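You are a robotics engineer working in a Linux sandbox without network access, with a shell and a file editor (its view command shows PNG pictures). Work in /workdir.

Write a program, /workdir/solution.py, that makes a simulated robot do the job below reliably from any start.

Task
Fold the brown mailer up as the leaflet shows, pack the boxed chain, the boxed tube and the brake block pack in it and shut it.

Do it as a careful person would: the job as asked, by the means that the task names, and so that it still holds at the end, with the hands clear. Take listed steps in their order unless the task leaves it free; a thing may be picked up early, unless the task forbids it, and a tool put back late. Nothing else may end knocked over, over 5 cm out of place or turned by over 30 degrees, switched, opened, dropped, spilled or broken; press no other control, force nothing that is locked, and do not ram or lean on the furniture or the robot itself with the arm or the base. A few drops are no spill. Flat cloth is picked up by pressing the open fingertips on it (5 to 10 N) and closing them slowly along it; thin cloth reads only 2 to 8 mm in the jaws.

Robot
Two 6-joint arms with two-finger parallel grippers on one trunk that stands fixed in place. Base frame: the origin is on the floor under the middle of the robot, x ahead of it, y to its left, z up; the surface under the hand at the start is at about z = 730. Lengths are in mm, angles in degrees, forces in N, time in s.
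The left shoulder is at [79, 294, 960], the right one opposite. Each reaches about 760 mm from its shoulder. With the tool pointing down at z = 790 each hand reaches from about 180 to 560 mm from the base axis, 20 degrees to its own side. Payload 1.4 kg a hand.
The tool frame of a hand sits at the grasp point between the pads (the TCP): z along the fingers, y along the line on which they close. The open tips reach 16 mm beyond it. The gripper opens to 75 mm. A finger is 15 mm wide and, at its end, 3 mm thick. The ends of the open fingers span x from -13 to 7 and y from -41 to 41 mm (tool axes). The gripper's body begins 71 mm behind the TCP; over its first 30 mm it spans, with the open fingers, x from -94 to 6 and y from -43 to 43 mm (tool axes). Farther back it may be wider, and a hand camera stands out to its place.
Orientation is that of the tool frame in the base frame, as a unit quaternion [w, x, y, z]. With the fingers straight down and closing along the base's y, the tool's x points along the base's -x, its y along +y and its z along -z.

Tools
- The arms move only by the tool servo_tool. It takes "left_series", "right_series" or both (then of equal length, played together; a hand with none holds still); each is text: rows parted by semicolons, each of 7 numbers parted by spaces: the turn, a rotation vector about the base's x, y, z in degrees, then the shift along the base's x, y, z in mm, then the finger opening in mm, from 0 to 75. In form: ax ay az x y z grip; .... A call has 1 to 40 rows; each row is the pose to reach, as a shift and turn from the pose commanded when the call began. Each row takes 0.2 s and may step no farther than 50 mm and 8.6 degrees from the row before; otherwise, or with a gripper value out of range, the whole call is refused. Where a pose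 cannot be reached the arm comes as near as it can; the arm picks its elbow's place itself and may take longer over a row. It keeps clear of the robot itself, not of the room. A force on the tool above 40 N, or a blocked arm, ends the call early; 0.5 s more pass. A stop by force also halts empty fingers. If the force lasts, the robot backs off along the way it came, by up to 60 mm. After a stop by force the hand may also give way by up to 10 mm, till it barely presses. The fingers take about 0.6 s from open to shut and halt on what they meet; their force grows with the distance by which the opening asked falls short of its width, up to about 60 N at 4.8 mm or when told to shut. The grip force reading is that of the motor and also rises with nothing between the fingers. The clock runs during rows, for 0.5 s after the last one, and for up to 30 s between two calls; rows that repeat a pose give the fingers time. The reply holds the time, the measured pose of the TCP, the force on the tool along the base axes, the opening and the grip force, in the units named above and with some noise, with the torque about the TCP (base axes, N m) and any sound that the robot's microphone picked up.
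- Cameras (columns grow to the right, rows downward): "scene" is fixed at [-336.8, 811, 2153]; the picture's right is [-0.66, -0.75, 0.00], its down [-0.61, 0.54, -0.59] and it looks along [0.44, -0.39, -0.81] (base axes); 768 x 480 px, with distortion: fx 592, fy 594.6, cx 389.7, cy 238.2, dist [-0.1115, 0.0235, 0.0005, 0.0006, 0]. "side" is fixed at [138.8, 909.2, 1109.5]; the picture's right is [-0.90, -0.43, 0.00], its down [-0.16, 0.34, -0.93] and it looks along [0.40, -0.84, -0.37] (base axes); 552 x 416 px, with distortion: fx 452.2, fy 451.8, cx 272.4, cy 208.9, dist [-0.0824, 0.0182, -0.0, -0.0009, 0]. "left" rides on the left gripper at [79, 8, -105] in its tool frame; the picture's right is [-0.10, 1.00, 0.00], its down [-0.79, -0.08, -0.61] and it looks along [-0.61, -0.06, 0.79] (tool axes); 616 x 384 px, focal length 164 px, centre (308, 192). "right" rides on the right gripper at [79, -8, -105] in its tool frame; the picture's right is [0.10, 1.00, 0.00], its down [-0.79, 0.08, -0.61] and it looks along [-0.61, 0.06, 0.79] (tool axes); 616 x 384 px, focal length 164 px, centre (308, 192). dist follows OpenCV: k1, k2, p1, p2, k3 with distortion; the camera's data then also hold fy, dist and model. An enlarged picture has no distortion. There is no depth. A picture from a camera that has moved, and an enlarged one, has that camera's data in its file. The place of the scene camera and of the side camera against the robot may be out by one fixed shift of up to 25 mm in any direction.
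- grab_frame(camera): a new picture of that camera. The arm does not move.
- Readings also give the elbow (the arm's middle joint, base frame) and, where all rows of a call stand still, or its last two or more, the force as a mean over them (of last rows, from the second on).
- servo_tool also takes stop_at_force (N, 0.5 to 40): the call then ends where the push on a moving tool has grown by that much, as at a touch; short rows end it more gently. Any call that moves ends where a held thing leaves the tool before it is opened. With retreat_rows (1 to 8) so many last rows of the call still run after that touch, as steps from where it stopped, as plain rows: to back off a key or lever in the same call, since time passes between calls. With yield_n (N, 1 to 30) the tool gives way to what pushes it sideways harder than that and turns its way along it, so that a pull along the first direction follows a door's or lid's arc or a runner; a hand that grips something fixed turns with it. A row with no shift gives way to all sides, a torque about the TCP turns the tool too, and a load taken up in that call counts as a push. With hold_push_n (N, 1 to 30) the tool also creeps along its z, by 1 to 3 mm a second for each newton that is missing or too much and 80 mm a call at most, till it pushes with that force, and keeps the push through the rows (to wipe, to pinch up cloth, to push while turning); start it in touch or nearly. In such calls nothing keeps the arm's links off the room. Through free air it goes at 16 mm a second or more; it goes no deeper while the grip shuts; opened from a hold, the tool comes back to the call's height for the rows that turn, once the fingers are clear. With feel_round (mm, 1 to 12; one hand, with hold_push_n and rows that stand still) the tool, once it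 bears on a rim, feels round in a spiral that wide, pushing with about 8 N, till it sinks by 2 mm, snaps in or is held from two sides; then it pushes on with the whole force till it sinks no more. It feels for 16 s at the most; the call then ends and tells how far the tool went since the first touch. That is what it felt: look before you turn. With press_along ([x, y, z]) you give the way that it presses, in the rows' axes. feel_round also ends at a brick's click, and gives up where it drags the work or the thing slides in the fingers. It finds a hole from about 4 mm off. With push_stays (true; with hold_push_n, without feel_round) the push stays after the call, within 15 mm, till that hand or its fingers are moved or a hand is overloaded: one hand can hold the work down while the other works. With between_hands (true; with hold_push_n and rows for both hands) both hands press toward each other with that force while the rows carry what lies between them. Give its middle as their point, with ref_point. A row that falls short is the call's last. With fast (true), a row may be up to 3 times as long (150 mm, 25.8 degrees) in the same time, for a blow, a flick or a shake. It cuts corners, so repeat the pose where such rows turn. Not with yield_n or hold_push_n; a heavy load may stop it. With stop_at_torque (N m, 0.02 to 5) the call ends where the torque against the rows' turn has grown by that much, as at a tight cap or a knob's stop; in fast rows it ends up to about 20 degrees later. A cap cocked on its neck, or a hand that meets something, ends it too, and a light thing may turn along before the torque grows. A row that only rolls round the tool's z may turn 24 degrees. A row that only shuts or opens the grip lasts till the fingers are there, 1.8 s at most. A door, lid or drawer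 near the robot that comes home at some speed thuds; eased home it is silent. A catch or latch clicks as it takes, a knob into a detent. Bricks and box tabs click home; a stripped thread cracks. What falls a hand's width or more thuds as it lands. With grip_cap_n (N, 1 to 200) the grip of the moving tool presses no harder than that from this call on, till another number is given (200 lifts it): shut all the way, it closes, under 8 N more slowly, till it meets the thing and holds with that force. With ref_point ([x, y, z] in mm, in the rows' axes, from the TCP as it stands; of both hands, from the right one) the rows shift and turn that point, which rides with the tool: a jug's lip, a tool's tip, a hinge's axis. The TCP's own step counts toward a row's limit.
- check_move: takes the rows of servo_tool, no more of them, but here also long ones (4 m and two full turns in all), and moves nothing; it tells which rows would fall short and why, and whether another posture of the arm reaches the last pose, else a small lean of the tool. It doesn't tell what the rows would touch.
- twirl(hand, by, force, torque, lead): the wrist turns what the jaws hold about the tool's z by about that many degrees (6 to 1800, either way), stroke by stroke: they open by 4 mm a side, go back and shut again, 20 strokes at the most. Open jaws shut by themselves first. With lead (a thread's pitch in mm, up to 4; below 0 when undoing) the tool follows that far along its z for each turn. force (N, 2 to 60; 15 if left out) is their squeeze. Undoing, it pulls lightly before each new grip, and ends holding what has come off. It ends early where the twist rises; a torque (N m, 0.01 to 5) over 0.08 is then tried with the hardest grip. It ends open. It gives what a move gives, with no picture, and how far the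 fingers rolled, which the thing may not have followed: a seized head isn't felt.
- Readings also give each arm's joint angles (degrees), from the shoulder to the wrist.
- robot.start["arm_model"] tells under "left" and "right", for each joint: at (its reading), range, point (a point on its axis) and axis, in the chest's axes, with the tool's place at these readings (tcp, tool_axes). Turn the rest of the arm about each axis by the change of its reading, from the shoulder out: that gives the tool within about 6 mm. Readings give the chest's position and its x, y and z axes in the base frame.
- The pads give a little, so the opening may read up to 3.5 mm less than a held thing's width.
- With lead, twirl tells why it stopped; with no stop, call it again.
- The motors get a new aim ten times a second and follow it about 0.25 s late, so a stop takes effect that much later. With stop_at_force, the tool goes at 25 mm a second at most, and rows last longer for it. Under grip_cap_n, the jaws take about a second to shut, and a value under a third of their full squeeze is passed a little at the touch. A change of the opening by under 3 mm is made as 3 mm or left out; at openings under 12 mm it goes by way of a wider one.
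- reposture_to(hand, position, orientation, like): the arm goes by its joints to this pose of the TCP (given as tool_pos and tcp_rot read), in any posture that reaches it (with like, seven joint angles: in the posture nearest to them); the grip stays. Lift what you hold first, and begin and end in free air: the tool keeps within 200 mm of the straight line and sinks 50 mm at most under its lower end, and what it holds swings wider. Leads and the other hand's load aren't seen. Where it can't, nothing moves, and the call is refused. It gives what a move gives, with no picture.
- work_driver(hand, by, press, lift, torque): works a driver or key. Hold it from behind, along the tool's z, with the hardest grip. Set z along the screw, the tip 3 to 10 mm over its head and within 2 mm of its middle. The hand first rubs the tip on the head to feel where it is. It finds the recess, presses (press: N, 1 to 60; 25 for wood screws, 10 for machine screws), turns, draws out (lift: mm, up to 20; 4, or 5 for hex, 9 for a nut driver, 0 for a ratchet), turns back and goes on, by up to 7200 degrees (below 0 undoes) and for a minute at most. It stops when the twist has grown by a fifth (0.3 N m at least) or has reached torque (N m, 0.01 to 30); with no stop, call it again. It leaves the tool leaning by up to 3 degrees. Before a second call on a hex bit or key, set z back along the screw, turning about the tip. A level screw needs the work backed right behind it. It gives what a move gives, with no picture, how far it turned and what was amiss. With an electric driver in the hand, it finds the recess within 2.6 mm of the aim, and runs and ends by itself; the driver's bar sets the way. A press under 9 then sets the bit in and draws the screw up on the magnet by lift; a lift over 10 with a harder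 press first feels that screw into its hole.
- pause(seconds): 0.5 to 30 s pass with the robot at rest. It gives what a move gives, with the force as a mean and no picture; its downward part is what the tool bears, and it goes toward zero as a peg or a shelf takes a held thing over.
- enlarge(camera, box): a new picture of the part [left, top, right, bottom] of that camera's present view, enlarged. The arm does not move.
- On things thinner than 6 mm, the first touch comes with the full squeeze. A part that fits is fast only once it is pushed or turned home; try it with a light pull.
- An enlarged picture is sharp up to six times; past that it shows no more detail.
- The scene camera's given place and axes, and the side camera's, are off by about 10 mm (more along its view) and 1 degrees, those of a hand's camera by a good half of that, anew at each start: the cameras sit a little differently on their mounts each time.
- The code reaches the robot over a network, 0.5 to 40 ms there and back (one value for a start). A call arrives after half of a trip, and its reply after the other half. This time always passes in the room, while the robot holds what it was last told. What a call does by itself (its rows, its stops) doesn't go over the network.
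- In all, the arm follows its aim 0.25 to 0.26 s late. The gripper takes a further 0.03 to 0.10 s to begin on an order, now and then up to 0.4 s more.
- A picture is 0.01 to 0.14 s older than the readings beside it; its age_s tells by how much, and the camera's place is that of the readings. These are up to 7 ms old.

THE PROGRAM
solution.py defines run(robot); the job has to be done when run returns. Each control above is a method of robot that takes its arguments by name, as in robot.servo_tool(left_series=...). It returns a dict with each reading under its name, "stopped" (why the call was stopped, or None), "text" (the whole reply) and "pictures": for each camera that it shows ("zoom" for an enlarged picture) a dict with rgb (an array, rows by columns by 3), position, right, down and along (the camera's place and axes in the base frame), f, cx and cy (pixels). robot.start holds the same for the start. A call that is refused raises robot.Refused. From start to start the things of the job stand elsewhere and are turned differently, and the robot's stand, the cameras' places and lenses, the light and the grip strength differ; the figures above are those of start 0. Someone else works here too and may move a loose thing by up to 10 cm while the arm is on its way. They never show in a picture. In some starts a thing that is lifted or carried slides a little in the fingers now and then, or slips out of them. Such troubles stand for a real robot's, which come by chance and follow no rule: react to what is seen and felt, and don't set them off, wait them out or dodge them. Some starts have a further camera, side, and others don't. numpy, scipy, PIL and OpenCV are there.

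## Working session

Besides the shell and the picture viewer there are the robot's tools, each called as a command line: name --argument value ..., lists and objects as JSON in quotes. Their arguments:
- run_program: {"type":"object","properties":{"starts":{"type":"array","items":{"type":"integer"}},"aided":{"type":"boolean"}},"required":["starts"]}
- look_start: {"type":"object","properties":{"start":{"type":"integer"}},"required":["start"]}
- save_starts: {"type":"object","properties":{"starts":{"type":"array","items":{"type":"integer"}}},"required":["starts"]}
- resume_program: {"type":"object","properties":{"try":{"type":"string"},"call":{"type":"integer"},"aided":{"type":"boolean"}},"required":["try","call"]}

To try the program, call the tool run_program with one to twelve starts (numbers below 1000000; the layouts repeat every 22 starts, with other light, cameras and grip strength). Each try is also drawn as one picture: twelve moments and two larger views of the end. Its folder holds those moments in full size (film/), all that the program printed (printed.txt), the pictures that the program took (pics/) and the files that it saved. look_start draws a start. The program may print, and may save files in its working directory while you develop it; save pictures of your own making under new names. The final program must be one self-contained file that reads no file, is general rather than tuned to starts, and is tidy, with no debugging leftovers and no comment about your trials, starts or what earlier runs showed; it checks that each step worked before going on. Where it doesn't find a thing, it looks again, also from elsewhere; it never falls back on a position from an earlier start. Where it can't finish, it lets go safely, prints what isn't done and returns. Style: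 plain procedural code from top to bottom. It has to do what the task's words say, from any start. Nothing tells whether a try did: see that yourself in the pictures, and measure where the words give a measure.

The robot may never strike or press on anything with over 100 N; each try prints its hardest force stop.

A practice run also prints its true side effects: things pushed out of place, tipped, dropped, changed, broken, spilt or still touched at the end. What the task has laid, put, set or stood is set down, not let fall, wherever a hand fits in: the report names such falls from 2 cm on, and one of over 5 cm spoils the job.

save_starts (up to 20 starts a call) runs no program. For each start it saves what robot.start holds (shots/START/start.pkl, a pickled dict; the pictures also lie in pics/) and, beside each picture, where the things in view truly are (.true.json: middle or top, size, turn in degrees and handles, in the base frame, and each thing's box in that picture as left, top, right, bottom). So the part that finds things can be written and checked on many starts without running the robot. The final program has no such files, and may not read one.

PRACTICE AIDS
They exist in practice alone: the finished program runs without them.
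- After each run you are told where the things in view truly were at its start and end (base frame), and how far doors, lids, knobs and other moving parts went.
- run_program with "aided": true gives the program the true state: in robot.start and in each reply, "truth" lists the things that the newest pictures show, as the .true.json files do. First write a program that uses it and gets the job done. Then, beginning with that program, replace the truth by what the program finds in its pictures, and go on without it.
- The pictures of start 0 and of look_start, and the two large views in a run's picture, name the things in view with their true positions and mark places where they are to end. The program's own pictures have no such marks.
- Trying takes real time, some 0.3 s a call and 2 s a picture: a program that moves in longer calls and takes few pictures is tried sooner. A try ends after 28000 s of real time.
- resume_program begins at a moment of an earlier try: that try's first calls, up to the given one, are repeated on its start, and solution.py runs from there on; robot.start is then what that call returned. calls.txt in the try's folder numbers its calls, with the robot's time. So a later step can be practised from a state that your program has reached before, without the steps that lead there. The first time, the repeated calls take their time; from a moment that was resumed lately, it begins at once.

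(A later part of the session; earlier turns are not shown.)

```bash
cd /workdir && cat src/c_blank.py src/d_see.py
```

```text
# ---------------------------------------------------------------- the mailer's shape
# Flat coordinates: u along its length, v toward the lid, and the card's middle at height 0.
HALF_CARD = 1.5


def cut_pattern():
    """Each panel's parent, a point on its crease, the way it leads from there, and its outline."""
    def both(half):
        return half + [(-u, v) for u, v in half[::-1]]
    panels = {
        "base": (None, (0, 0), (0, 1), both([(98.3, -59), (98.3, 59)])),
        "front wall": ("base", (0, -59), (0, -1), both([(95, -59), (95, -120.5)])),
        "back wall": ("base", (0, 59), (0, 1), both([(95, 59), (95, 120)])),
        "lid": ("back wall", (0, 120), (0, 1), both([(87.4, 120), (87.4, 234.3)])),
        "tuck flap": ("lid", (0, 234.3), (0, 1), both([(82.3, 234.3), (82.3, 268), (75.5, 282), (62, 288.5)]))}
    ear = [(95, 62), (146.5, 62), (150, 65.5), (150, 102), (126, 116), (95, 118)]
    wing = [(87.4, 122.5), (97, 124), (108, 131), (120, 143.5), (139, 172), (139, 210), (87.4, 227)]
    for side, s in (("left", -1), ("right", 1)):
        for name, parent, crease, outline in (
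                ("front ear", "front wall", 95, [(u, -v) for u, v in ear]),
                ("back ear", "back wall", 95, ear),
                ("outer wall", "base", 98.3, [(98.3, -60), (159.3, -60.5), (159.3, 60.5), (98.3, 60)]),
                ("wall top", side + " outer wall", 159.3, [(159.3, -56), (166, -56), (166, 56), (159.3, 56)]),
                ("inner wall", side + " wall top", 166, [(166, -56), (225.3, -53.5), (225.3, 53.5), (166, 56)]),
                ("lid wing", "lid", 87.4, wing)):
            panels[f"{side} {name}"] = (parent, (s * crease, 0), (s, 0), [(s * u, v) for u, v in outline])
    return {name: (parent, vec(*point, 0), vec(*way, 0), np.array(outline, float))
            for name, (parent, point, way, outline) in panels.items()}


PANELS = cut_pattern()
FOLDS = list(PANELS)[1:]
EDGE, CREASE, SLOT = range(3)


def blank_lines():
    """Short pieces of every cut edge, crease and slot: panel, kind, both ends and the way out of the panel."""
    lines = []

    def add(panel, kind, a, b, out, heights=(HALF_CARD, -HALF_CARD)):
        count = max(1, round(np.linalg.norm(b - a) / 28))
        for i in range(count):
            for z in heights:
                ends = [vec(*(a + (b - a) * (i + s) / count), z) for s in (0.08, 0.92)]
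                lines.append((panel, kind, ends, vec(*out[:2], 0)))

    for i, (name, (parent, point, way, outline)) in enumerate(PANELS.items()):
        for a, b in zip(outline, np.roll(outline, -1, 0)):
            creases = [other for other, (above, p, w, _) in PANELS.items() if above and name in (other, above)
                       and abs((a - p[:2]) @ w[:2]) + abs((b - p[:2]) @ w[:2]) < 0.1]
            out = unit([b[1] - a[1], a[0] - b[0]])
            if name in creases:
                add(i, CREASE, a, b, way)
            elif not creases and np.linalg.norm(b - a) > 14:
                add(i, EDGE, a, b, out * np.sign(out @ (a - outline.mean(0))))
    for u in (-92, 92):
        for v in (-31, 31):
            add(0, SLOT, vec(u, v - 11), vec(u, v + 11), vec(1, 0), [HALF_CARD])
            for end in (-12.5, 12.5):
                add(0, EDGE, vec(u - 1.5, v + end), vec(u + 1.5, v + end), vec(0, -np.sign(end)), [HALF_CARD])
    return [np.array(column) for column in zip(*lines)]


LINE_PANEL, LINE_KIND, LINE_ENDS, LINE_OUT = blank_lines()


def on_table(x, y, yaw):
    return frame([x, y, TABLE], turn(UP, yaw))


def box_frame(x=None):
    """The middle of the mailer's base."""
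    return on_table(*(S["x"] if x is None else x)[PART["box"]])


def fold(name):
    return S["x"][PART["folds"]][FOLDS.index(name)]


def hinge(name, degrees):
    _, point, way, _ = PANELS[name]
    return frame(point, turn(np.cross(way, UP), degrees)) @ frame(-point)


def panel_frames(x=None):
    """For each panel, the transform that takes its flat coordinates to where it is."""
    x = S["x"] if x is None else x
    frames = {"base": box_frame(x) @ frame(HALF_CARD * UP)}
    for name, degrees in zip(FOLDS, x[PART["folds"]]):
        frames[name] = frames[PANELS[name][0]] @ hinge(name, degrees)
    return frames


def expect(what, value, spread):
    """Start the estimate of a fold, or of the mailer's place, afresh; with no value, from where it was."""
    where = np.arange(55)[PART[what]] if what in PART else [PART["folds"].start + FOLDS.index(what)]
    if value is not None:
        S["x"][where] = value
    S["doubt"][where, :] = 0
    S["doubt"][:, where] = 0
    S["doubt"][where, where] = np.square(spread)


def loosen(what, spread):
    """Allow for a change in the last three estimates of this part: the mailer's place, or that of an arm's foot."""
    where = np.arange(55)[PART[what]][-3:]
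    S["doubt"][where, where] += np.square(spread)


def expect_moved(shift, spread):
    B = shift @ box_frame()
    expect("box", [*B[:2, 3], rotvec(B[:3, :3])[2]], spread)


def hidden(points, eye, frames):
    """Which of the points lie behind a panel, seen from the eye."""
    behind = np.zeros(len(points), bool)
    for name, F in frames.items():
        outline, local, source = PANELS[name][3], apply(inv(F), points), apply(inv(F), eye)
        crosses = local[:, 2] * source[2] < 0
        share = local[:, 2:] / np.where(crosses, local[:, 2] - source[2], 1)[:, None]
        hit = (local + share * (source - local))[:, None, :2] - outline
        side = np.roll(outline, -1, 0) - outline
        area = side[:, 0] * hit[..., 1] - side[:, 1] * hit[..., 0]
        behind |= crosses & ((area > 0).all(1) | (area < 0).all(1))
    return behind


def hand_points(width):
    """Points on the fingers, the gripper's body and its camera."""
    points = [(x, y, -z) for x in (63, 95) for y in (-22, 22) for z in (105, 137)]
    for z, back, thick in ((0, -7, 3), (12, -17, 5), (25, -28, 8), (45, -47, 15), (68, -92, 25), (87, -94, 25)):
        half = max(width / 2 + thick, 43 * (z > 60))
        points += [(x, y, -z) for x in np.linspace(6, back, 2 - back // 25) for y in (-half, half)]
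    return np.array(points + [(x, y, -117) for x in (6, -44, -94) for y in (-43, 43)])


def clearance(poses, width):
    """How near the hand comes to the mailer in these poses."""
    points, least = np.vstack([apply(T, hand_points(width)) for T in poses]), 99.0
    for name, F in panel_frames().items():
        local, outline = apply(inv(F), points), PANELS[name][3]
        beyond = np.maximum(np.maximum(outline.min(0) - local[:, :2], local[:, :2] - outline.max(0)), 0)
        least = min(least, np.sqrt((beyond ** 2).sum(1) + local[:, 2] ** 2).min())
    return least
# ---------------------------------------------------------------- seeing with the hands' cameras
WIDE = [98, 0, 518, 262]
APEX = vec(6.0, 2.0, 0.0)


def told_camera(picture):
    R = np.column_stack([picture["right"], picture["down"], picture["along"]])
    return frame(picture["position"], Rotation.from_matrix(R).as_matrix())


def photo(hand, box=WIDE):
    picture = dict(S["robot"].enlarge(camera=hand, box=box)["pictures"]["zoom"])
    q = S[hand]["joints"]
    picture.update(hand=hand, joints=q, width=S[hand]["width"],
                   mount=inv(forward(S[hand]["chain"], q)[0]) @ told_camera(picture))
    return picture


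def mount(picture, x):
    error = x[PART[picture["hand"]]]
    return frame(error[6:9]) @ picture["mount"] @ frame(0, from_rotvec(error[9:12]))


def camera(picture, x=None):
    x = S["x"] if x is None else x
    slack = x[PART["play"]]
    return real(picture["hand"], picture["joints"], x) @ frame(slack[:3], from_rotvec(slack[3:])) @ mount(picture, x)


def project(picture, C, points):
    local = apply(inv(C), points)
    ray = local[..., :2] / np.maximum(local[..., 2:], 1.0)
    k = picture.get("dist", [0, 0])
    r2 = np.minimum((ray ** 2).sum(-1, keepdims=True), 1.5)
    focal = vec(picture["f"], picture.get("fy", picture["f"]))
    return ray * (1 + k[0] * r2 + k[1] * r2 ** 2) * focal + [picture["cx"] - 0.5, picture["cy"] - 0.5]


def sample(image, pixels):
    grid = pixels.astype(np.float32).reshape(-1, pixels.shape[-2], 2)
    values = cv2.remap(image, grid[..., 0], grid[..., 1], cv2.INTER_LINEAR, borderValue=[np.nan] * 4)
    return values.reshape(pixels.shape[:-1] + image.shape[2:])


def root(doubt):
    """Columns that span the doubt, each one standard deviation long."""
    size, ways = np.linalg.eigh(doubt)
    return ways[:, size > 1e-6] * np.sqrt(size[size > 1e-6])


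def see_fingertips(hand):
    """Learn how the camera sits on its mount from where the open fingers' ends show."""
    picture = photo(hand, [231, 125, 385, 221])
    red, _, blue = cv2.split(cv2.GaussianBlur(picture["rgb"].astype(np.float32), (0, 0), 0.8))
    grey = cv2.blur(red - blue, (3, 3)) < 0.62 * np.median((red - blue)[:200])
    dark = (grey & (red < (np.percentile(red[-60:], 10) + np.median(red[:200])) / 2)).astype(np.uint8)
    labels = cv2.connectedComponents(cv2.morphologyEx(dark, cv2.MORPH_OPEN, np.ones((7, 7))))[1]
    tips = np.array([(APEX + [0, picture["width"] / 2, 0]) * [1, s, 1] for s in (-1, 1)])
    expected = project(picture, mount(picture, S["x"]), tips)
    across = unit(expected[1] - expected[0])
    seen = []
    for corner in (labels[-50:, :110], labels[-50:, -110:]):
        if not corner.any():
            return False
        pixels = np.argwhere(labels == np.bincount(corner[corner > 0]).argmax())[:, ::-1]
        height = pixels @ [across[1], -across[0]]
        end = pixels[height > height.max() - 5].mean(0)
        seen.append(end + 2.5 * vec(across[1], -across[0]))
    L = root(S["doubt"])
    fit = least_squares(lambda z: np.r_[(project(picture, mount(picture, S["x"] + L @ z), tips) - seen).ravel(), z],
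                        np.zeros(L.shape[1]))
    if fit.cost > 12:
        return False
    S.update(x=S["x"] + L @ fit.x, doubt=L @ np.linalg.inv(fit.jac.T @ fit.jac) @ L.T)
    return True


def brown_parts(picture):
    """Where a picture shows card or wood."""
    r, g, b = np.moveaxis(cv2.blur(np.log(picture["rgb"].astype(np.float32) + 4), (3, 3)), 2, 0)
    brown = (r - b > 0.2) & (r - b < 1.15) & (r - g > 0.02) & (r - g < 0.55)
    if brown.any():
        brown &= (g > np.median(g[brown]) - 0.95) & (g - b > 0.55 * np.percentile((g - b)[brown], 75))
    return brown | (r > 5.53) & (g - b > 0.08) & (g - b < 0.5)


def finger_shadow(picture, x):
    """Where the hand's own fingers stand in its picture."""
    covered = np.zeros(picture["rgb"].shape[:2], np.uint8)
    for s in (-1, 1):
        corners = [(px, s * (picture["width"] / 2 + py), pz) for pz, back, thick in ((2, -8, 5), (-45, -47, 17))
                   for px in (7, back) for py in (-1.5, thick)]
        pixels = project(picture, mount(picture, x), np.array(corners))
        cv2.fillConvexPoly(covered, cv2.convexHull(pixels.round().astype(np.int32)), 1)
    return covered > 0


def card_image(picture):
    """Brightness and redness, as logarithms; blank where a wide patch is neither card nor wood."""
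    logs = np.log(picture["rgb"].astype(np.float32) + 4)
    foreign = cv2.morphologyEx((~brown_parts(picture)).astype(np.uint8), cv2.MORPH_OPEN, np.ones((9, 9)))
    image = np.dstack([logs[..., 1], 3 * cv2.blur(logs[..., 0] - logs[..., 1], (3, 3))])
    image[(cv2.dilate(foreign, np.ones((7, 7))) > 0) | finger_shadow(picture, S["x"])] = np.nan
    return image


def line_points(x, flat):
    F = np.array(list(panel_frames(x).values()))[LINE_PANEL]
    return np.einsum("nij,n...j->n...i", F[:, :3, :3], flat) + F[:, None, :3, 3]


def line_middles(picture, x):
    return project(picture, camera(picture, x), line_points(x, LINE_ENDS).mean(1))


def card_sides(x, eye):
    """For the lines on the mailer's outline, as the eye sees it, the side on which the card lies; 0 for the rest."""
    ends, frames = line_points(x, LINE_ENDS) - eye, panel_frames(x)
    aside = np.cross(ends[:, 1], ends[:, 0])
    aside *= 6 / np.linalg.norm(aside, axis=1, keepdims=True)
    return sum(s * hidden(eye + 9 * (ends.mean(1) + s * aside), eye, frames) for s in (1, -1))


def line_peaks(picture, image, x, reach, wanted):
    """For each line in view, the likeliest places across it (pixels from where x has it) and how clear they are."""
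    C, middle = camera(picture, x), LINE_ENDS.mean(1, keepdims=True)
    points = line_points(x, np.concatenate([LINE_ENDS, middle, middle + LINE_OUT[:, None]], 1))
    pixels = project(picture, C, points)
    along = pixels[:, 1] - pixels[:, 0]
    length = np.linalg.norm(along, axis=1)
    normal = along[:, ::-1] * [1, -1] / np.maximum(length, 1e-6)[:, None]
    depth = apply(inv(C), points[:, 2])[:, 2]
    bent = np.abs(np.r_[0, x[PART["folds"]]])[LINE_PANEL] > 25
    band = (LINE_KIND == SLOT) | (LINE_KIND == CREASE) & ~bent
    scale = np.where(band, np.abs(((pixels[:, 3] - pixels[:, 2]) * normal).sum(1)), picture["f"] / np.maximum(depth, 1))
    covered = hidden(points[:, :2].reshape(-1, 3), C[:3, 3], panel_frames(x)).reshape(-1, 2).any(1)
    double = band & (np.abs(middle[:, 0, 0]) > 150)
    use = np.flatnonzero(wanted & ~covered & ~double & (depth > 40) & (scale > 0.3) & (length > 2)
                         & ~np.isnan(sample(image, pixels[:, :3])).any((1, 2)))
    if not len(use):
        return None
    band, scale = band[use], scale[use]
    step = np.where(band, 0.6 * scale, 0.6)
    offsets = step[:, None] * np.arange(-reach - 10, reach + 11)
    grid = (pixels[use, 0, None, None] + np.linspace(0, 1, 16)[:, None, None] * along[use, None, None]
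            + offsets[:, None, :, None] * normal[use, None, None])
    profile = sample(image, grid).mean(1)
    ridge = gaussian_filter1d(profile[..., 0] - np.nanmean(profile[..., 0], 1, keepdims=True), 3.5, 1, order=2, truncate=3.5)
    edge = np.linalg.norm(gaussian_filter1d(profile, 1.3, 1, order=1, truncate=3), axis=-1)
    side = card_sides(x, C[:3, 3])[use, None]
    redder = side * gaussian_filter1d(profile[..., 1], 6, 1, order=1, truncate=2)
    edge *= np.where(side == 0, 1, np.nan_to_num(redder / 0.002, nan=1).clip(0.01, 1))
    response = np.nan_to_num(np.where(band[:, None], ridge / 0.0012, edge / 0.012))
    response[LINE_KIND[use] == SLOT] /= 4
    before, here, after = response[:, :-2], response[:, 1:-1], response[:, 2:]
    peaks = np.where((here > before) & (here >= after) & (here > 0) & (before * after != 0), here, 0)
    places = offsets[:, 1:-1] + step[:, None] * 0.5 * (before - after) / np.minimum(before - 2 * here + after, -1e-6)
    best = np.argsort(-peaks, 1)[:, :6]
    clear = np.take_along_axis(peaks, best, 1) ** 3
    noise = np.hypot(0.4, scale * np.where((LINE_KIND[use] == CREASE) & ~band, 1.3, 0.45))
    return use, normal[use], np.take_along_axis(places, best, 1).clip(-999, 999), clear / (1 + clear), noise


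def best_match(A, z0, places, clear, noise, tries, blur):
    """The parameters that put the most lines on peaks; lines move by A per unit of the parameters."""
    z = z0 + np.random.default_rng(0).normal(size=(tries, len(z0))) * np.linspace(0, 1.3, tries)[:, None]
    sway = np.linalg.norm(A, axis=1)
    for share in [*np.geomspace(blur, 0.02, 12), 0, 0, 0]:
        spread = np.hypot(noise, share * sway)
        miss = places - ((z - z0) @ A.T)[..., None]
        like = clear * np.exp(-0.5 * (miss / spread[:, None]) ** 2)
        total = like.sum(-1) + 1e-12
        weight = total / (total + 0.1) / spread ** 2
        goal = (like * places).sum(-1) / total + A @ z0
        normal = A.T * weight[:, None] @ A + np.eye(len(z0))
        z = np.linalg.solve(normal, ((weight * goal) @ A)[..., None])[..., 0]
    best = np.argmax(np.log(total + 0.1).sum(1) - 0.5 * (z ** 2).sum(1))
    return z[best], normal[best], total[best] / (total[best] + 0.1)


def line_sway(picture, x, L):
    """How far each line's middle moves in the picture for each column of L."""
    now = line_middles(picture, x)
    return np.stack([(line_middles(picture, x + 0.01 * column) - now) / 0.01 for column in L.T], -1)


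def fit_lines(picture, image, x, doubt, wanted):
    """The estimates and their doubt, brought into line with a picture, and how well each line in view matched."""
    L = root(doubt)
    z = np.zeros(L.shape[1])
    for reach, tries, blur in ((55, 120, 0.4), (20, 1, 0.1), (8, 1, 0.03)):
        found = line_peaks(picture, image, x + L @ z, reach, wanted)
        if found is None:
            return x, doubt, np.zeros(1)
        use, normal, places, clear, noise = found
        A = np.einsum("nik,ni->nk", line_sway(picture, x + L @ z, L)[use], normal)
        z, sure, matched = best_match(A, z, places, clear, noise, tries, blur)
    return x + L @ z, L @ np.linalg.inv(sure) @ L.T, matched


def outline_scores(picture, image, x, wanted, shifts, yaw, gap):
    """For each shift of the mailer, how plainly each piece of its outline parts the redder card from the wood."""
    C = camera(picture, x)
    sides = card_sides(x, C[:3, 3]) * (LINE_ENDS[:, 0, 2] > 0) * wanted
    ends = apply(box_frame(x) @ frame(0, turn(UP, yaw)) @ inv(box_frame(x)), line_points(x, LINE_ENDS)[sides != 0])
    pixels = project(picture, C, ends + np.reshape(shifts, (-1, 1, 1, 3)))
    scale = gap * sides[sides != 0] / np.linalg.norm(ends[:, 1] - ends[:, 0], axis=1)
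    inward = (pixels[:, :, 1] - pixels[:, :, 0])[..., ::-1] * [1, -1] * scale[:, None]
    red = cv2.blur(np.nan_to_num(image[..., 1], nan=1e4), (5, 5))
    red[red > 9] = np.nan
    return np.tanh((sample(red, pixels.mean(2) + inward) - sample(red, pixels.mean(2) - inward)) / 0.05)


def search_mailer(picture, image, wanted, reach, swing):
    """Estimates and doubt that put the mailer's outline where the picture best shows it, within these bounds."""
    steps = np.arange(-reach, reach + 1, 12.0)
    shifts = np.array([(a, b, 0) for a in steps for b in steps if np.hypot(a, b) < reach + 8])
    yaws = np.arange(-swing, swing + 1, 5.0)
    scores = np.array([np.nansum(outline_scores(picture, image, S["x"], wanted, shifts, yaw, 13) - 0.3, 1) for yaw in yaws])
    i, j = np.unravel_index(scores.argmax(), scores.shape)
    found, doubt = S["x"].copy(), S["doubt"].copy()
    found[PART["box"]] += [*shifts[j, :2], yaws[i]]
    ahead = apply(inv(camera(picture)), line_points(found, LINE_ENDS).mean(1))
    use = ahead[:, 2] > 0.5 * np.linalg.norm(ahead, axis=1)
    x = S["x"]
    if S[picture["hand"]]["seen"] or not S[other(picture["hand"])]["seen"]:
        x = found
        doubt[PART["box"], PART["box"]] += np.diag([60.0, 60.0, 15.0]) ** 2
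    L = root(doubt)
    goal = line_middles(picture, found)
    fit = least_squares(lambda z: np.r_[(line_middles(picture, x + L @ z) - goal)[use].ravel() / 70, z],
                        np.zeros(L.shape[1]), max_nfev=4)
    return x + L @ fit.x, L @ np.linalg.inv(fit.jac.T @ fit.jac) @ L.T


def merit(picture, image, x, wanted, matched):
    """Above 0 where enough lines match, and the outline runs between card and wood."""
    outline = outline_scores(picture, image, x, wanted, np.zeros(3), 0, 7)
    return min(matched.sum() / (len(matched) + 6) - 0.45, (np.nansum(outline) + 2) / (np.isfinite(outline).sum() + 3) - 0.5)


def fit_mailer(picture, wanted=True, reach=108, swing=30):
    """Bring the estimates into line with a picture, searching wider if need be; tells whether they fit."""
    expect("play", 0, [0.8, 0.8, 0.6, 0.25, 0.25, 0.2])
    image, fits = card_image(picture), []
    for wide in (False, True):
        start = search_mailer(picture, image, wanted, reach, swing) if wide else (S["x"], S["doubt"])
        x, doubt, matched = fit_lines(picture, image, *start, wanted)
        fits.append((merit(picture, image, x, wanted, matched) - 0.05 * wide, x, doubt))
        if fits[0][0] > 0.17 and S[picture["hand"]]["seen"]:
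            break
    best, x, doubt = max(fits, key=lambda fit: fit[0])
    if best > 0:
        S.update(x=x, doubt=doubt)
        S[picture["hand"]]["seen"] = True
    return best > 0


def lines_of(names):
    """Which lines lie on these panels or on those that hang on them."""
    family = set(names)
    for name, (parent, *_) in PANELS.items():
        if parent in family:
            family.add(name)
    return np.array([name in family for name in PANELS])[LINE_PANEL]


def scan_fold(picture, name, low, high):
    """Try a fold at every angle between these, and expect it at the one that the picture bears out best."""
    image, x, wanted = card_image(picture), S["x"].copy(), lines_of([name])
    angles, scores = np.arange(low, high + 1, 2.0), []
    for angle in angles:
        x[PART["folds"].start + FOLDS.index(name)] = angle
        found = line_peaks(picture, image, x, 8, wanted)
        places, clear, noise = found[2:] if found else (np.zeros((0, 1)), 0, np.zeros(0))
        scores.append(((clear * np.exp(-0.5 * (places / (noise[:, None] + 1)) ** 2)).max(1) - 0.3).sum())
    expect(name, angles[np.argmax(scores - 0.01 * np.abs(angles - fold(name)))], 3)
```

```bash
cd /workdir && cat src/e_look.py src/f_crease.py
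```

```text
# ---------------------------------------------------------------- looking round
MAP_X, MAP_Y = np.arange(150, 800, 5.0), np.arange(-150, 650, 5.0)
FROM_ABOVE = [(0, -10, 160, 10), (0, 0, 210, 20)]
FROM_FRONT = [(0, -70, 130, 35), (-30, -50, 170, 25)]


def over(u, v, z, tilt=0.0, lean=0.0, roll=0.0):
    """A pose at the mailer with the camera toward its front, the hand tilted to the front and leaning to its right."""
    R = turn([0, 1, 0], lean) @ turn([1, 0, 0], tilt) @ turn(UP, roll) @ axes(-UP, [0, -1, 0])
    return box_frame() @ frame([u, v, z], R)


def facing(hand, point, distance, tilt=0.0, lean=0.0, roll=0.0):
    """A pose in reach whose camera looks at the point, from about this far and from the side of the arm's foot."""
    foot = S[hand]["chain"]["knots"][0]
    outward = unit((point - foot) * [1, 1, 0])
    R = axes(UP, outward) @ turn([0, 1, 0], -tilt) @ turn([1, 0, 0], lean) @ turn(UP, roll) @ DOWN
    tip = point - R @ (vec(79, 0, -121) + distance * vec(-0.22, 0, 0.975))
    tip[2] = max(tip[2], TABLE + 85)
    easy = vec(*(foot + (310 + 2.5 * tilt) * outward)[:2], min(tip[2], TABLE + 230))
    poses = [frame(tip + k * (easy - tip), R) for k in np.linspace(0, 1, 21)]
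    return poses[np.argmax(np.minimum(motors(hand, poses)[1], 12))]


def look(hand, views=FROM_ABOVE, folds=None, drift=(6, 6, 3), grip=75):
    """Find the mailer anew, and the given folds between their bounds, from the first view that shows them."""
    folds = folds or {}
    middle = apply(box_frame(), [0, 30, 20])
    for view in [*views, None, None]:
        T = over(*view) if view else facing(hand, middle, 380, np.random.uniform(5, 25), 0, np.random.uniform(-30, 30))
        if motors(hand, T)[1] < 2:
            continue
        travel(hand, T, 100, grip, rest=2)
        picture, before = photo(hand), box_frame()[:3, 3]
        loosen("box", drift)
        if not fit_mailer(picture, ~lines_of(folds)):
            continue
        for name, bounds in folds.items():
            scan_fold(picture, name, *bounds)
        if np.linalg.norm(box_frame()[:3, 3] - before) < 35 and (not folds or fit_mailer(picture)):
            return picture
    raise RuntimeError("the mailer is not to be seen")


def glance(hand, T, grip):
    """Touch up the estimates from one view, on the way to the next hold."""
    if np.linalg.norm((aim(hand) - T)[:3, 3]) > 130:
        travel(hand, T, 150, grip, rest=2)
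    else:
        move(hand, [T], grip=grip, rest=2)
    loosen("box", (4, 4, 2))
    fit_mailer(photo(hand), True, 36, 10)


def calibrate(hand):
    """Learn an arm's errors from views of the flat blank."""
    fits = []
    for i, view in enumerate([(330, 15, 0, 0), (240, 0, 0, 0), (240, 5, 0, 80), (250, 5, 33, 0), (240, 5, 0, -80),
                              (250, 5, -33, 0), (260, 42, 0, 0), (240, 25, 0, 40), (230, 25, 0, -40)]):
        travel(hand, facing(hand, apply(box_frame(), [0, 30, 0]), *view), 85, 75, rest=2)
        fits.append(fit_mailer(photo(hand)))
        if i and not S[hand].get("tips seen"):
            S[hand]["tips seen"] = see_fingertips(hand)
    if sum(fits) < 5 or not S[hand]["tips seen"]:
        raise RuntimeError(f"the {hand} camera does not show the blank and the fingers well")


def map_table(pictures):
    """Where the table's near edge runs, and how far each place on the table is from the things that stand on it."""
    grid = np.stack(np.meshgrid(MAP_X, MAP_Y, [TABLE], indexing="ij"), -1)[:, :, 0]
    foreign = np.zeros(grid.shape[:2], bool)
    for picture in pictures:
        brown, green = brown_parts(picture)[:160], picture["rgb"][:160, :, 1]
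        brown &= green > 0.55 * np.median(green[brown])
        rest = cv2.morphologyEx((~brown).astype(np.float32), cv2.MORPH_OPEN, np.ones((3, 3)))
        foreign |= sample(rest, project(picture, camera(picture), grid)) > 0.5
    S["edge"] = np.median((foreign * MAP_X[:, None])[MAP_X < 420][:, (MAP_Y > 100) & (MAP_Y < 450)].max(0))
    foreign[MAP_X < S["edge"] + 25] = False
    foreign = cv2.morphologyEx(foreign.astype(np.uint8), cv2.MORPH_CLOSE, np.ones((1, 31))) > 0
    S["free"] = 5 * cv2.distanceTransform((~foreign).astype(np.uint8), cv2.DIST_L2, 5)


def free_space(points):
    """The least distance from these points to the things on the table."""
    i, j = (np.searchsorted(axis[:-1], np.asarray(points)[..., k]) for k, axis in enumerate((MAP_X, MAP_Y)))
    return S["free"][i, j].min()


def survey():
    """Find the blank, learn both arms' errors from it, and map the table."""
    expect("box", [410, 150, -90], [100, 100, 50])
    park(RIGHT)
    pictures = []
    for x, tilt in ((290, -5), (400, 38)):
        travel(LEFT, frame([x, 190, TABLE + 240], turn([0, 1, 0], -tilt) @ DOWN), 190, 75, rest=2)
        pictures.append(photo(LEFT, [0, 0, 616, 384]))
    if not any(fit_mailer(picture, True, 252, 180) for picture in pictures):
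        look(LEFT, [], drift=(100, 100, 50))
    calibrate(LEFT)
    park(LEFT)
    calibrate(RIGHT)
    park(RIGHT)
    map_table(pictures)
# ---------------------------------------------------------------- creasing the blank with the left hand
KEPT = 0.6  # the share of a fold that the card keeps when it has been held for some seconds


def crease_frame(name, s):
    """On a crease, s from the blank's middle line: y leads out along the flat flap, z out of its parent."""
    parent, point, way, _ = PANELS[name]
    return panel_frames()[parent] @ frame(point + s * np.abs(way[[1, 0, 2]]), np.column_stack([np.cross(way, UP), way, UP]))


def flap_length(name):
    _, point, way, outline = PANELS[name]
    return ((outline - point[:2]) @ way[:2]).max()


def across(C, flip, y, z, lean, shift=0.0):
    """Jaws across a crease, leaning outward; their middle lies shift outward of the point y, z."""
    return C @ frame([0, y, z], turn([1, 0, 0], -lean)) @ frame([0, shift, 0], axes(-UP, [flip, 0, 0]))


def faces(C, flip, angle, reach, tilt=0.0):
    """Holding a flap by its faces, at this reach from its crease."""
    return across(C, flip, reach * cos(angle), reach * sin(angle), 90 - angle) @ frame(0, turn([0, 1, 0], tilt))


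def under_edge(C, flip, lean):
    """The way on which a leaning hand gets its outer finger under the edge of a flap and brings that upright."""
    return [across(C, flip, 60 + k * sin(lean), 3 + k * cos(lean), lean, -18) for k in (45, 0)] + [faces(C, flip, 98, 40)]


def stance(name, poses):
    """A place on a crease, over the table, and a side for the camera, from which the hand best reaches the poses."""
    places = {"front wall": (45, -45), "back ear": (84,), "inner wall": (0, -25)}[" ".join(name.split()[-2:])]
    creases = [crease_frame(name, s) for s in places]
    creases = [C for C in creases if C[0, 3] > S["edge"] + 10] or [max(creases, key=lambda C: C[0, 3])]
    return roomiest(LEFT, [(C, flip) for C in creases for flip in (1, -1)], lambda choice: poses(*choice))


def widest_lean(name, most):
    """How far the hand can lean out to get under a flap."""
    for lean in range(most, 0, -2):
        if motors(LEFT, under_edge(*stance(name, lambda *at: under_edge(*at, lean)), lean))[1].min() > 4:
            return lean
    return 0


def shut_on_card(hand):
    move(hand, [], grip=0, grip_cap_n=200, rest=1)
    need(1 < S[hand]["width"] < 12, "the fingers missed the card")
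    S[hand]["holding"] = True


def take(hand, T, opening=30, back=45):
    travel(hand, drawn_back(hand, T, back), 110, opening)
    place(hand, [T])
    shut_on_card(hand)


def release(hand, opening=30, back=45):
    S[hand]["holding"] = False
    move(hand, [pose(hand)], rest=1)
    move(hand, [], grip=opening, rest=1)
    move(hand, [drawn_back(hand, aim(hand), back)])


def press_inner(T, flip, width, force):
    return pushing(LEFT, T, -force * UP, [0, flip * width / 2, 0])


def pinch(name, force):
    """Lift a flat flap: one finger presses beside its crease, and the other rolls its edge up."""
    C, flip = stance(name, lambda *at: [across(*at, -10, 1, lean, 37.5) for lean in (4, -10, -20, -30, -40)])
    angle, length = fold(name), flap_length(name)
    inside = min(71.5 - length * cos(angle) - 12 * sin(angle), 14)
    leans = [a for a in np.linspace(0, -32, 9) if a > -10 or motors(LEFT, across(C, flip, -inside, 1, a, 32))[1] > 9]

    def press(leans, rise, **options):
        """Roll the hand about its inner fingertip; tells how much higher to aim for the force to be right."""
        width = S[LEFT]["width"]
        poses = [press_inner(across(C, flip, -inside, rise, lean, width / 2), flip, width, force) for lean in leans]
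        move(LEFT, poses, speed=65, **options)
        return rise + np.clip((S[LEFT]["force"][2] - force - 2) / 5, -1.5, 2.5)

    T = across(C, flip, -inside, 1, 3.5, 37.5)
    travel(LEFT, frame((25 + length * sin(angle)) * UP + 6 * C[:3, 1]) @ T, 100, 75)
    place(LEFT, [frame(7 * UP + 6 * C[:3, 1]) @ T, frame(5 * UP) @ T])
    move(LEFT, [frame(-4 * UP) @ T], speed=40, rest=1)
    rise = press([3.5], 1 + np.clip((S[LEFT]["force"][2] - 10) / 4, 0, 5), rest=1)
    move(LEFT, [], rest=1, grip=0, grip_cap_n=10)
    if S[LEFT]["width"] > length * cos(angle) + 1.5:
        for part in np.array_split(leans, 3):
            rise = press(part, rise, grip_cap_n=max(force / 2, 10))
        wait(6)
    T = pose(LEFT)
    move(LEFT, [frame(4 * UP) @ T @ frame([0, -flip * 4, 0]), across(C, flip, -12, 40, -10, 37.5)], grip=75, grip_cap_n=200)
    expect(name, KEPT * (angle + 32), 8)


def grab(name, C, flip, lean):
    """Get the outer finger under a raised flap and take it by its faces; tells how far from the crease."""
    angle, length = fold(name), flap_length(name)
    edge = length * vec(cos(angle), sin(angle)) + 2.5 * vec(sin(angle), -cos(angle))
    up = vec(sin(lean), cos(lean))
    depth = min(22, (apply(C, [0, *edge])[2] - TABLE - 3) / cos(lean))
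    under = edge - depth * up
    width = abs(depth * cos(lean + angle) / sin(lean + angle)) + 4
    travel(LEFT, across(C, flip, *(under + [4, 0] + 42 * up), lean, -width / 2), 100, max(width + 12, 28))
    place(LEFT, [across(C, flip, *(under + shift), lean, -width / 2) for shift in ([4, 0] + 3 * up, up)], speed=100)
    move(LEFT, [], grip=0, grip_cap_n=12, rest=1)
    held, start = across(C, flip, *((length - depth) * up), lean), aim(LEFT)
    for k in (0.5, 1):
        move(LEFT, [between(start, held, k)], speed=30, grip_cap_n=12)
    shut_on_card(LEFT)
    return length - depth


def bend(name, lean, top, seconds=8):
    """Take a flap by its faces and hold it folded over."""
    C, flip = stance(name, lambda *at: under_edge(*at, lean) + [faces(*at, a, 40) for a in range(100, top, 4)])
    while top > 80 and motors(LEFT, faces(C, flip, top, 40))[1] < 5:
        top -= 3
    reach = grab(name, C, flip, lean)
    move(LEFT, [faces(C, flip, a, reach) for a in np.linspace(90 - lean, top, 10)], rest=1)
    wait(seconds)
    move(LEFT, [faces(C, flip, a, reach) for a in np.linspace(top, KEPT * top + 3, 6)], rest=1)
    release(LEFT)
    expect(name, KEPT * top, 8)


def overfold(name, angle, lean=22):
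    """Squeeze a raised flap over toward a finger that holds its parent down."""
    inside = flap_length(name) - 7
    C, flip = stance(name, lambda *at: [across(*at, -inside, 1, -a, 37.5) for a in (3, lean)])

    def jaws(k, width):
        return across(C, flip, -inside, 1.0, -3 - (lean - 3) * k, width / 2)

    def pressed(k, width):
        return press_inner(jaws(k, width), flip, width, 15), width

    out = frame(12 * C[:3, 1])
    travel(LEFT, frame(70 * UP) @ out @ jaws(0, 75), 100, 75)
    place(LEFT, [frame(8 * UP) @ out @ jaws(0, 75), frame(4 * UP) @ jaws(0, 75)], speed=100)
    last = (inside * sin(angle) + HALF_CARD * (1 + cos(angle))) / sin(angle - lean)
    squeeze = [pressed(1, w) for w in np.linspace(75, last, 12)]
    play(LEFT, [(frame(-z * UP) @ jaws(0, 75), 75) for z in (0, 1.5, 3)] + [pressed(0, 75)] * 2
         + [pressed(k, 75) for k in np.linspace(0, 1, 9)] + squeeze[:1] + squeeze + squeeze[-1:])
    wait(12)
    away = ((0, 0, 1), (0, 4, 1), (5, 12, 0.8), (10, 35, 0.6), (10, 70, 0.4))
    play(LEFT, squeeze[::-2] + squeeze[:1] + [(frame(z * UP + y * C[:3, 1]) @ jaws(k, 75), 75) for y, z, k in away])
    expect(name, KEPT * (angle - 4), 8)


def ear_grip(name, angle, flip):
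    """Holding an ear of the raised front wall from its top edge."""
    C = crease_frame(name, -100)
    return C @ frame(0, turn([1, 0, 0], angle)) @ frame([0, 38, 0], axes([-np.sign(C[2, 0]), 0, 0], [0, flip, 0]))


def turn_ear(name, top):
    angles = np.linspace(fold(name), top, 14)
    flip = roomiest(LEFT, (1, -1), lambda f: [ear_grip(name, a, f) for a in angles])
    take(LEFT, ear_grip(name, angles[0], flip))
    move(LEFT, [ear_grip(name, a, flip) for a in angles], rest=1)
    wait(12)
    move(LEFT, [ear_grip(name, a, flip) for a in np.linspace(top, KEPT * top + 3, 6)], rest=1)
    release(LEFT)
    expect(name, KEPT * (top - 6), 8)


def footprint():
    """Points along the edges of the mailer's panels."""
    return line_points(S["x"], LINE_ENDS).reshape(-1, 3)


def by_front_wall(angle, tilt, s, flip):
    """The way to the front wall, and the hold on it that sets it at this angle."""
    C = crease_frame("front wall", s)
    held = faces(C, flip, angle, 38, tilt)
    first = frame(faces(C, flip, fold("front wall"), 50)[:3, 3] - faces(C, flip, angle, 50)[:3, 3]) @ held
    return [first @ frame([0, 0, -45]), first, held]


def carry(goal, lift=8, opening=30):
    """Take the mailer by its front wall to a place (x, y, turn), keeping it off the things on the table."""
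    middle = frame([0, 60, 0])
    here, there = box_frame() @ middle, on_table(*goal) @ middle
    points = footprint()

    def shifts(detour):
        return [frame([-detour * min(2 * sin(180 * k), 1), 0, 0]) @ between(here, there, k) @ inv(here)
                for k in np.linspace(0, 1, 13)]

    def poses(choice):
        *approach, held = by_front_wall(*choice)
        return approach + [shift @ held for shift in way]

    def space(way, beyond):
        swept = np.vstack([apply(shift, points) for shift in way[1:-1]])
        return free_space(np.vstack([swept[swept[:, 0] > beyond], here[:3, 3]]))

    way = max((shifts(detour) for detour in (0, 25, 50, 75, 100)), key=lambda way: min(space(way, 630), 20))
    lift = 55 if lift and space(way, 0) < 10 else lift
    path = in_reach(LEFT, poses(roomiest(LEFT, product((fold("front wall"), 90), (0, -20, 20), (30, -30), (1, -1)), poses)))
    need(len(path) > 3, "the front wall is out of reach")
    take(LEFT, path[1], opening)
    move(LEFT, [frame(lift * UP) @ T for T in path[2:]], speed=90)
    place(LEFT, path[-1:], speed=90)
    expect_moved(way[len(path) - 3], [8, 8, 3])
    release(LEFT, opening)


def tip_over(side, angle):
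    """Tip the blank by its front wall, so that the table bends the flaps on that side."""
    s = -1 if side == LEFT else 1
    pivot = box_frame() @ frame([s * 98.3, 0, HALF_CARD])

    def poses(flip):
        *approach, held = by_front_wall(88, -20 * s * flip, 0, flip)
        return approach + [pivot @ frame(0, turn([0, s, 0], a)) @ inv(pivot) @ held for a in np.linspace(0, angle, 12)]

    _, first, *path = poses(roomiest(LEFT, (1, -1), poses))
    path = in_reach(LEFT, [first] + path)
    take(LEFT, first)
    move(LEFT, path, rest=1)
    wait(8)
    move(LEFT, path[::-1], rest=1)
    release(LEFT)
    for part, share in ((" outer wall", 0.52), (" back ear", 0.4), (" lid wing", 0.3)):
        expect(side + part, max(fold(side + part), share * angle), 8)
    for name in (side + " wall top", side + " inner wall", "back wall", "lid"):
        expect(name, None, 4)


def work_fold(name, least, step, tries=3, views=FROM_ABOVE):
    """Repeat a step, looking after each, till a fold rests at this angle or more."""
    for attempt in range(tries):
        before = fold(name)
        if before >= least:
            break
        try:
            step(attempt)
        except RuntimeError as trouble:
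            print(f"{name}: {trouble}")
            back_off(LEFT)
        look(LEFT, views, {name: (before - 10, 112)})
    return fold(name) >= least


def bring_to(goal, slack, views=FROM_ABOVE, **options):
    """Carry the mailer to a place unless it lies within this slack of it (mm, and half as many degrees)."""
    for _ in range(3):
        miss = S["x"][PART["box"]] - goal
        if np.hypot(*miss[:2]) < slack and abs((miss[2] + 180) % 360 - 180) < slack / 2:
            return
        try:
            carry(goal, **options)
        except RuntimeError as trouble:
            print(f"carrying the mailer: {trouble}")
            back_off(LEFT)
        expect("front wall", None, 3)
        look(LEFT, views)


def push_out(way):
    """Slide the flat blank away from the robot, with the fingertips on its base."""
    T = frame(box_frame()[:3, 3] + 3 * UP, turn([0, 1, 0], -8) @ DOWN)
    travel(LEFT, frame(30 * UP) @ T, 100, 40)
    place(LEFT, [frame(3 * UP) @ T])
    move(LEFT, [pushing(LEFT, frame([x, 0, 0]) @ T, vec(push, 0, -14)) for x, push in ((0, 0), (0, 6), (way, 6))], speed=50, rest=2)
    move(LEFT, [frame(z * UP) @ pose(LEFT) for z in (0, 40)])
    expect_moved(frame([0.7 * way, 0, 0]), [15, 8, 3])
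    look(LEFT)


def raise_flap(name, force, most):
    """Bring a flap that may still lie flat to where it stands up."""
    for _ in range(2):
        work_fold(name, min(51 - widest_lean(name, most), 36), lambda attempt: pinch(name, force), 5)
        if work_fold(name, 45, lambda attempt: bend(name, widest_lean(name, most), 117), 2):
            return
    raise RuntimeError(f"the {name} does not come up")


def creasing_place():
    return vec(max(S["edge"] + 48, 345), 300, -90)


def crease_front():
    look(LEFT)
    for _ in range(4):
        if widest_lean("front wall", 38) < 20 and box_frame()[0, 3] < 370 and free_space(footprint() + [30, 0, 0]) > 5:
            push_out(30)
    raise_flap("front wall", 24, 38)
    bring_to(creasing_place(), 20)
    need(work_fold("front wall", 74, lambda attempt: bend("front wall", 10, 132, 14), 2) or fold("front wall") > 66,
         "the front wall does not stay up")
    for side in HANDS:
        ear = side + " front ear"
        bring_to(creasing_place(), 25)
        need(work_fold(ear, 83, lambda attempt: turn_ear(ear, 155 + 5 * attempt)) or fold(ear) > 72, f"the {ear} springs back")


def crease_sides():
    for side in HANDS:
        bring_to(creasing_place(), 30)
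        need(work_fold(side + " outer wall", 18, lambda attempt: tip_over(side, 65)), f"the {side} side does not come up")
    for side in HANDS:
        ear = side + " back ear"
        bring_to(creasing_place(), 30)
        raise_flap(ear, 16, 30)
        need(work_fold(ear, 83, lambda attempt: overfold(ear, 157 + 4 * attempt)) or fold(ear) > 72, f"the {ear} springs back")
```

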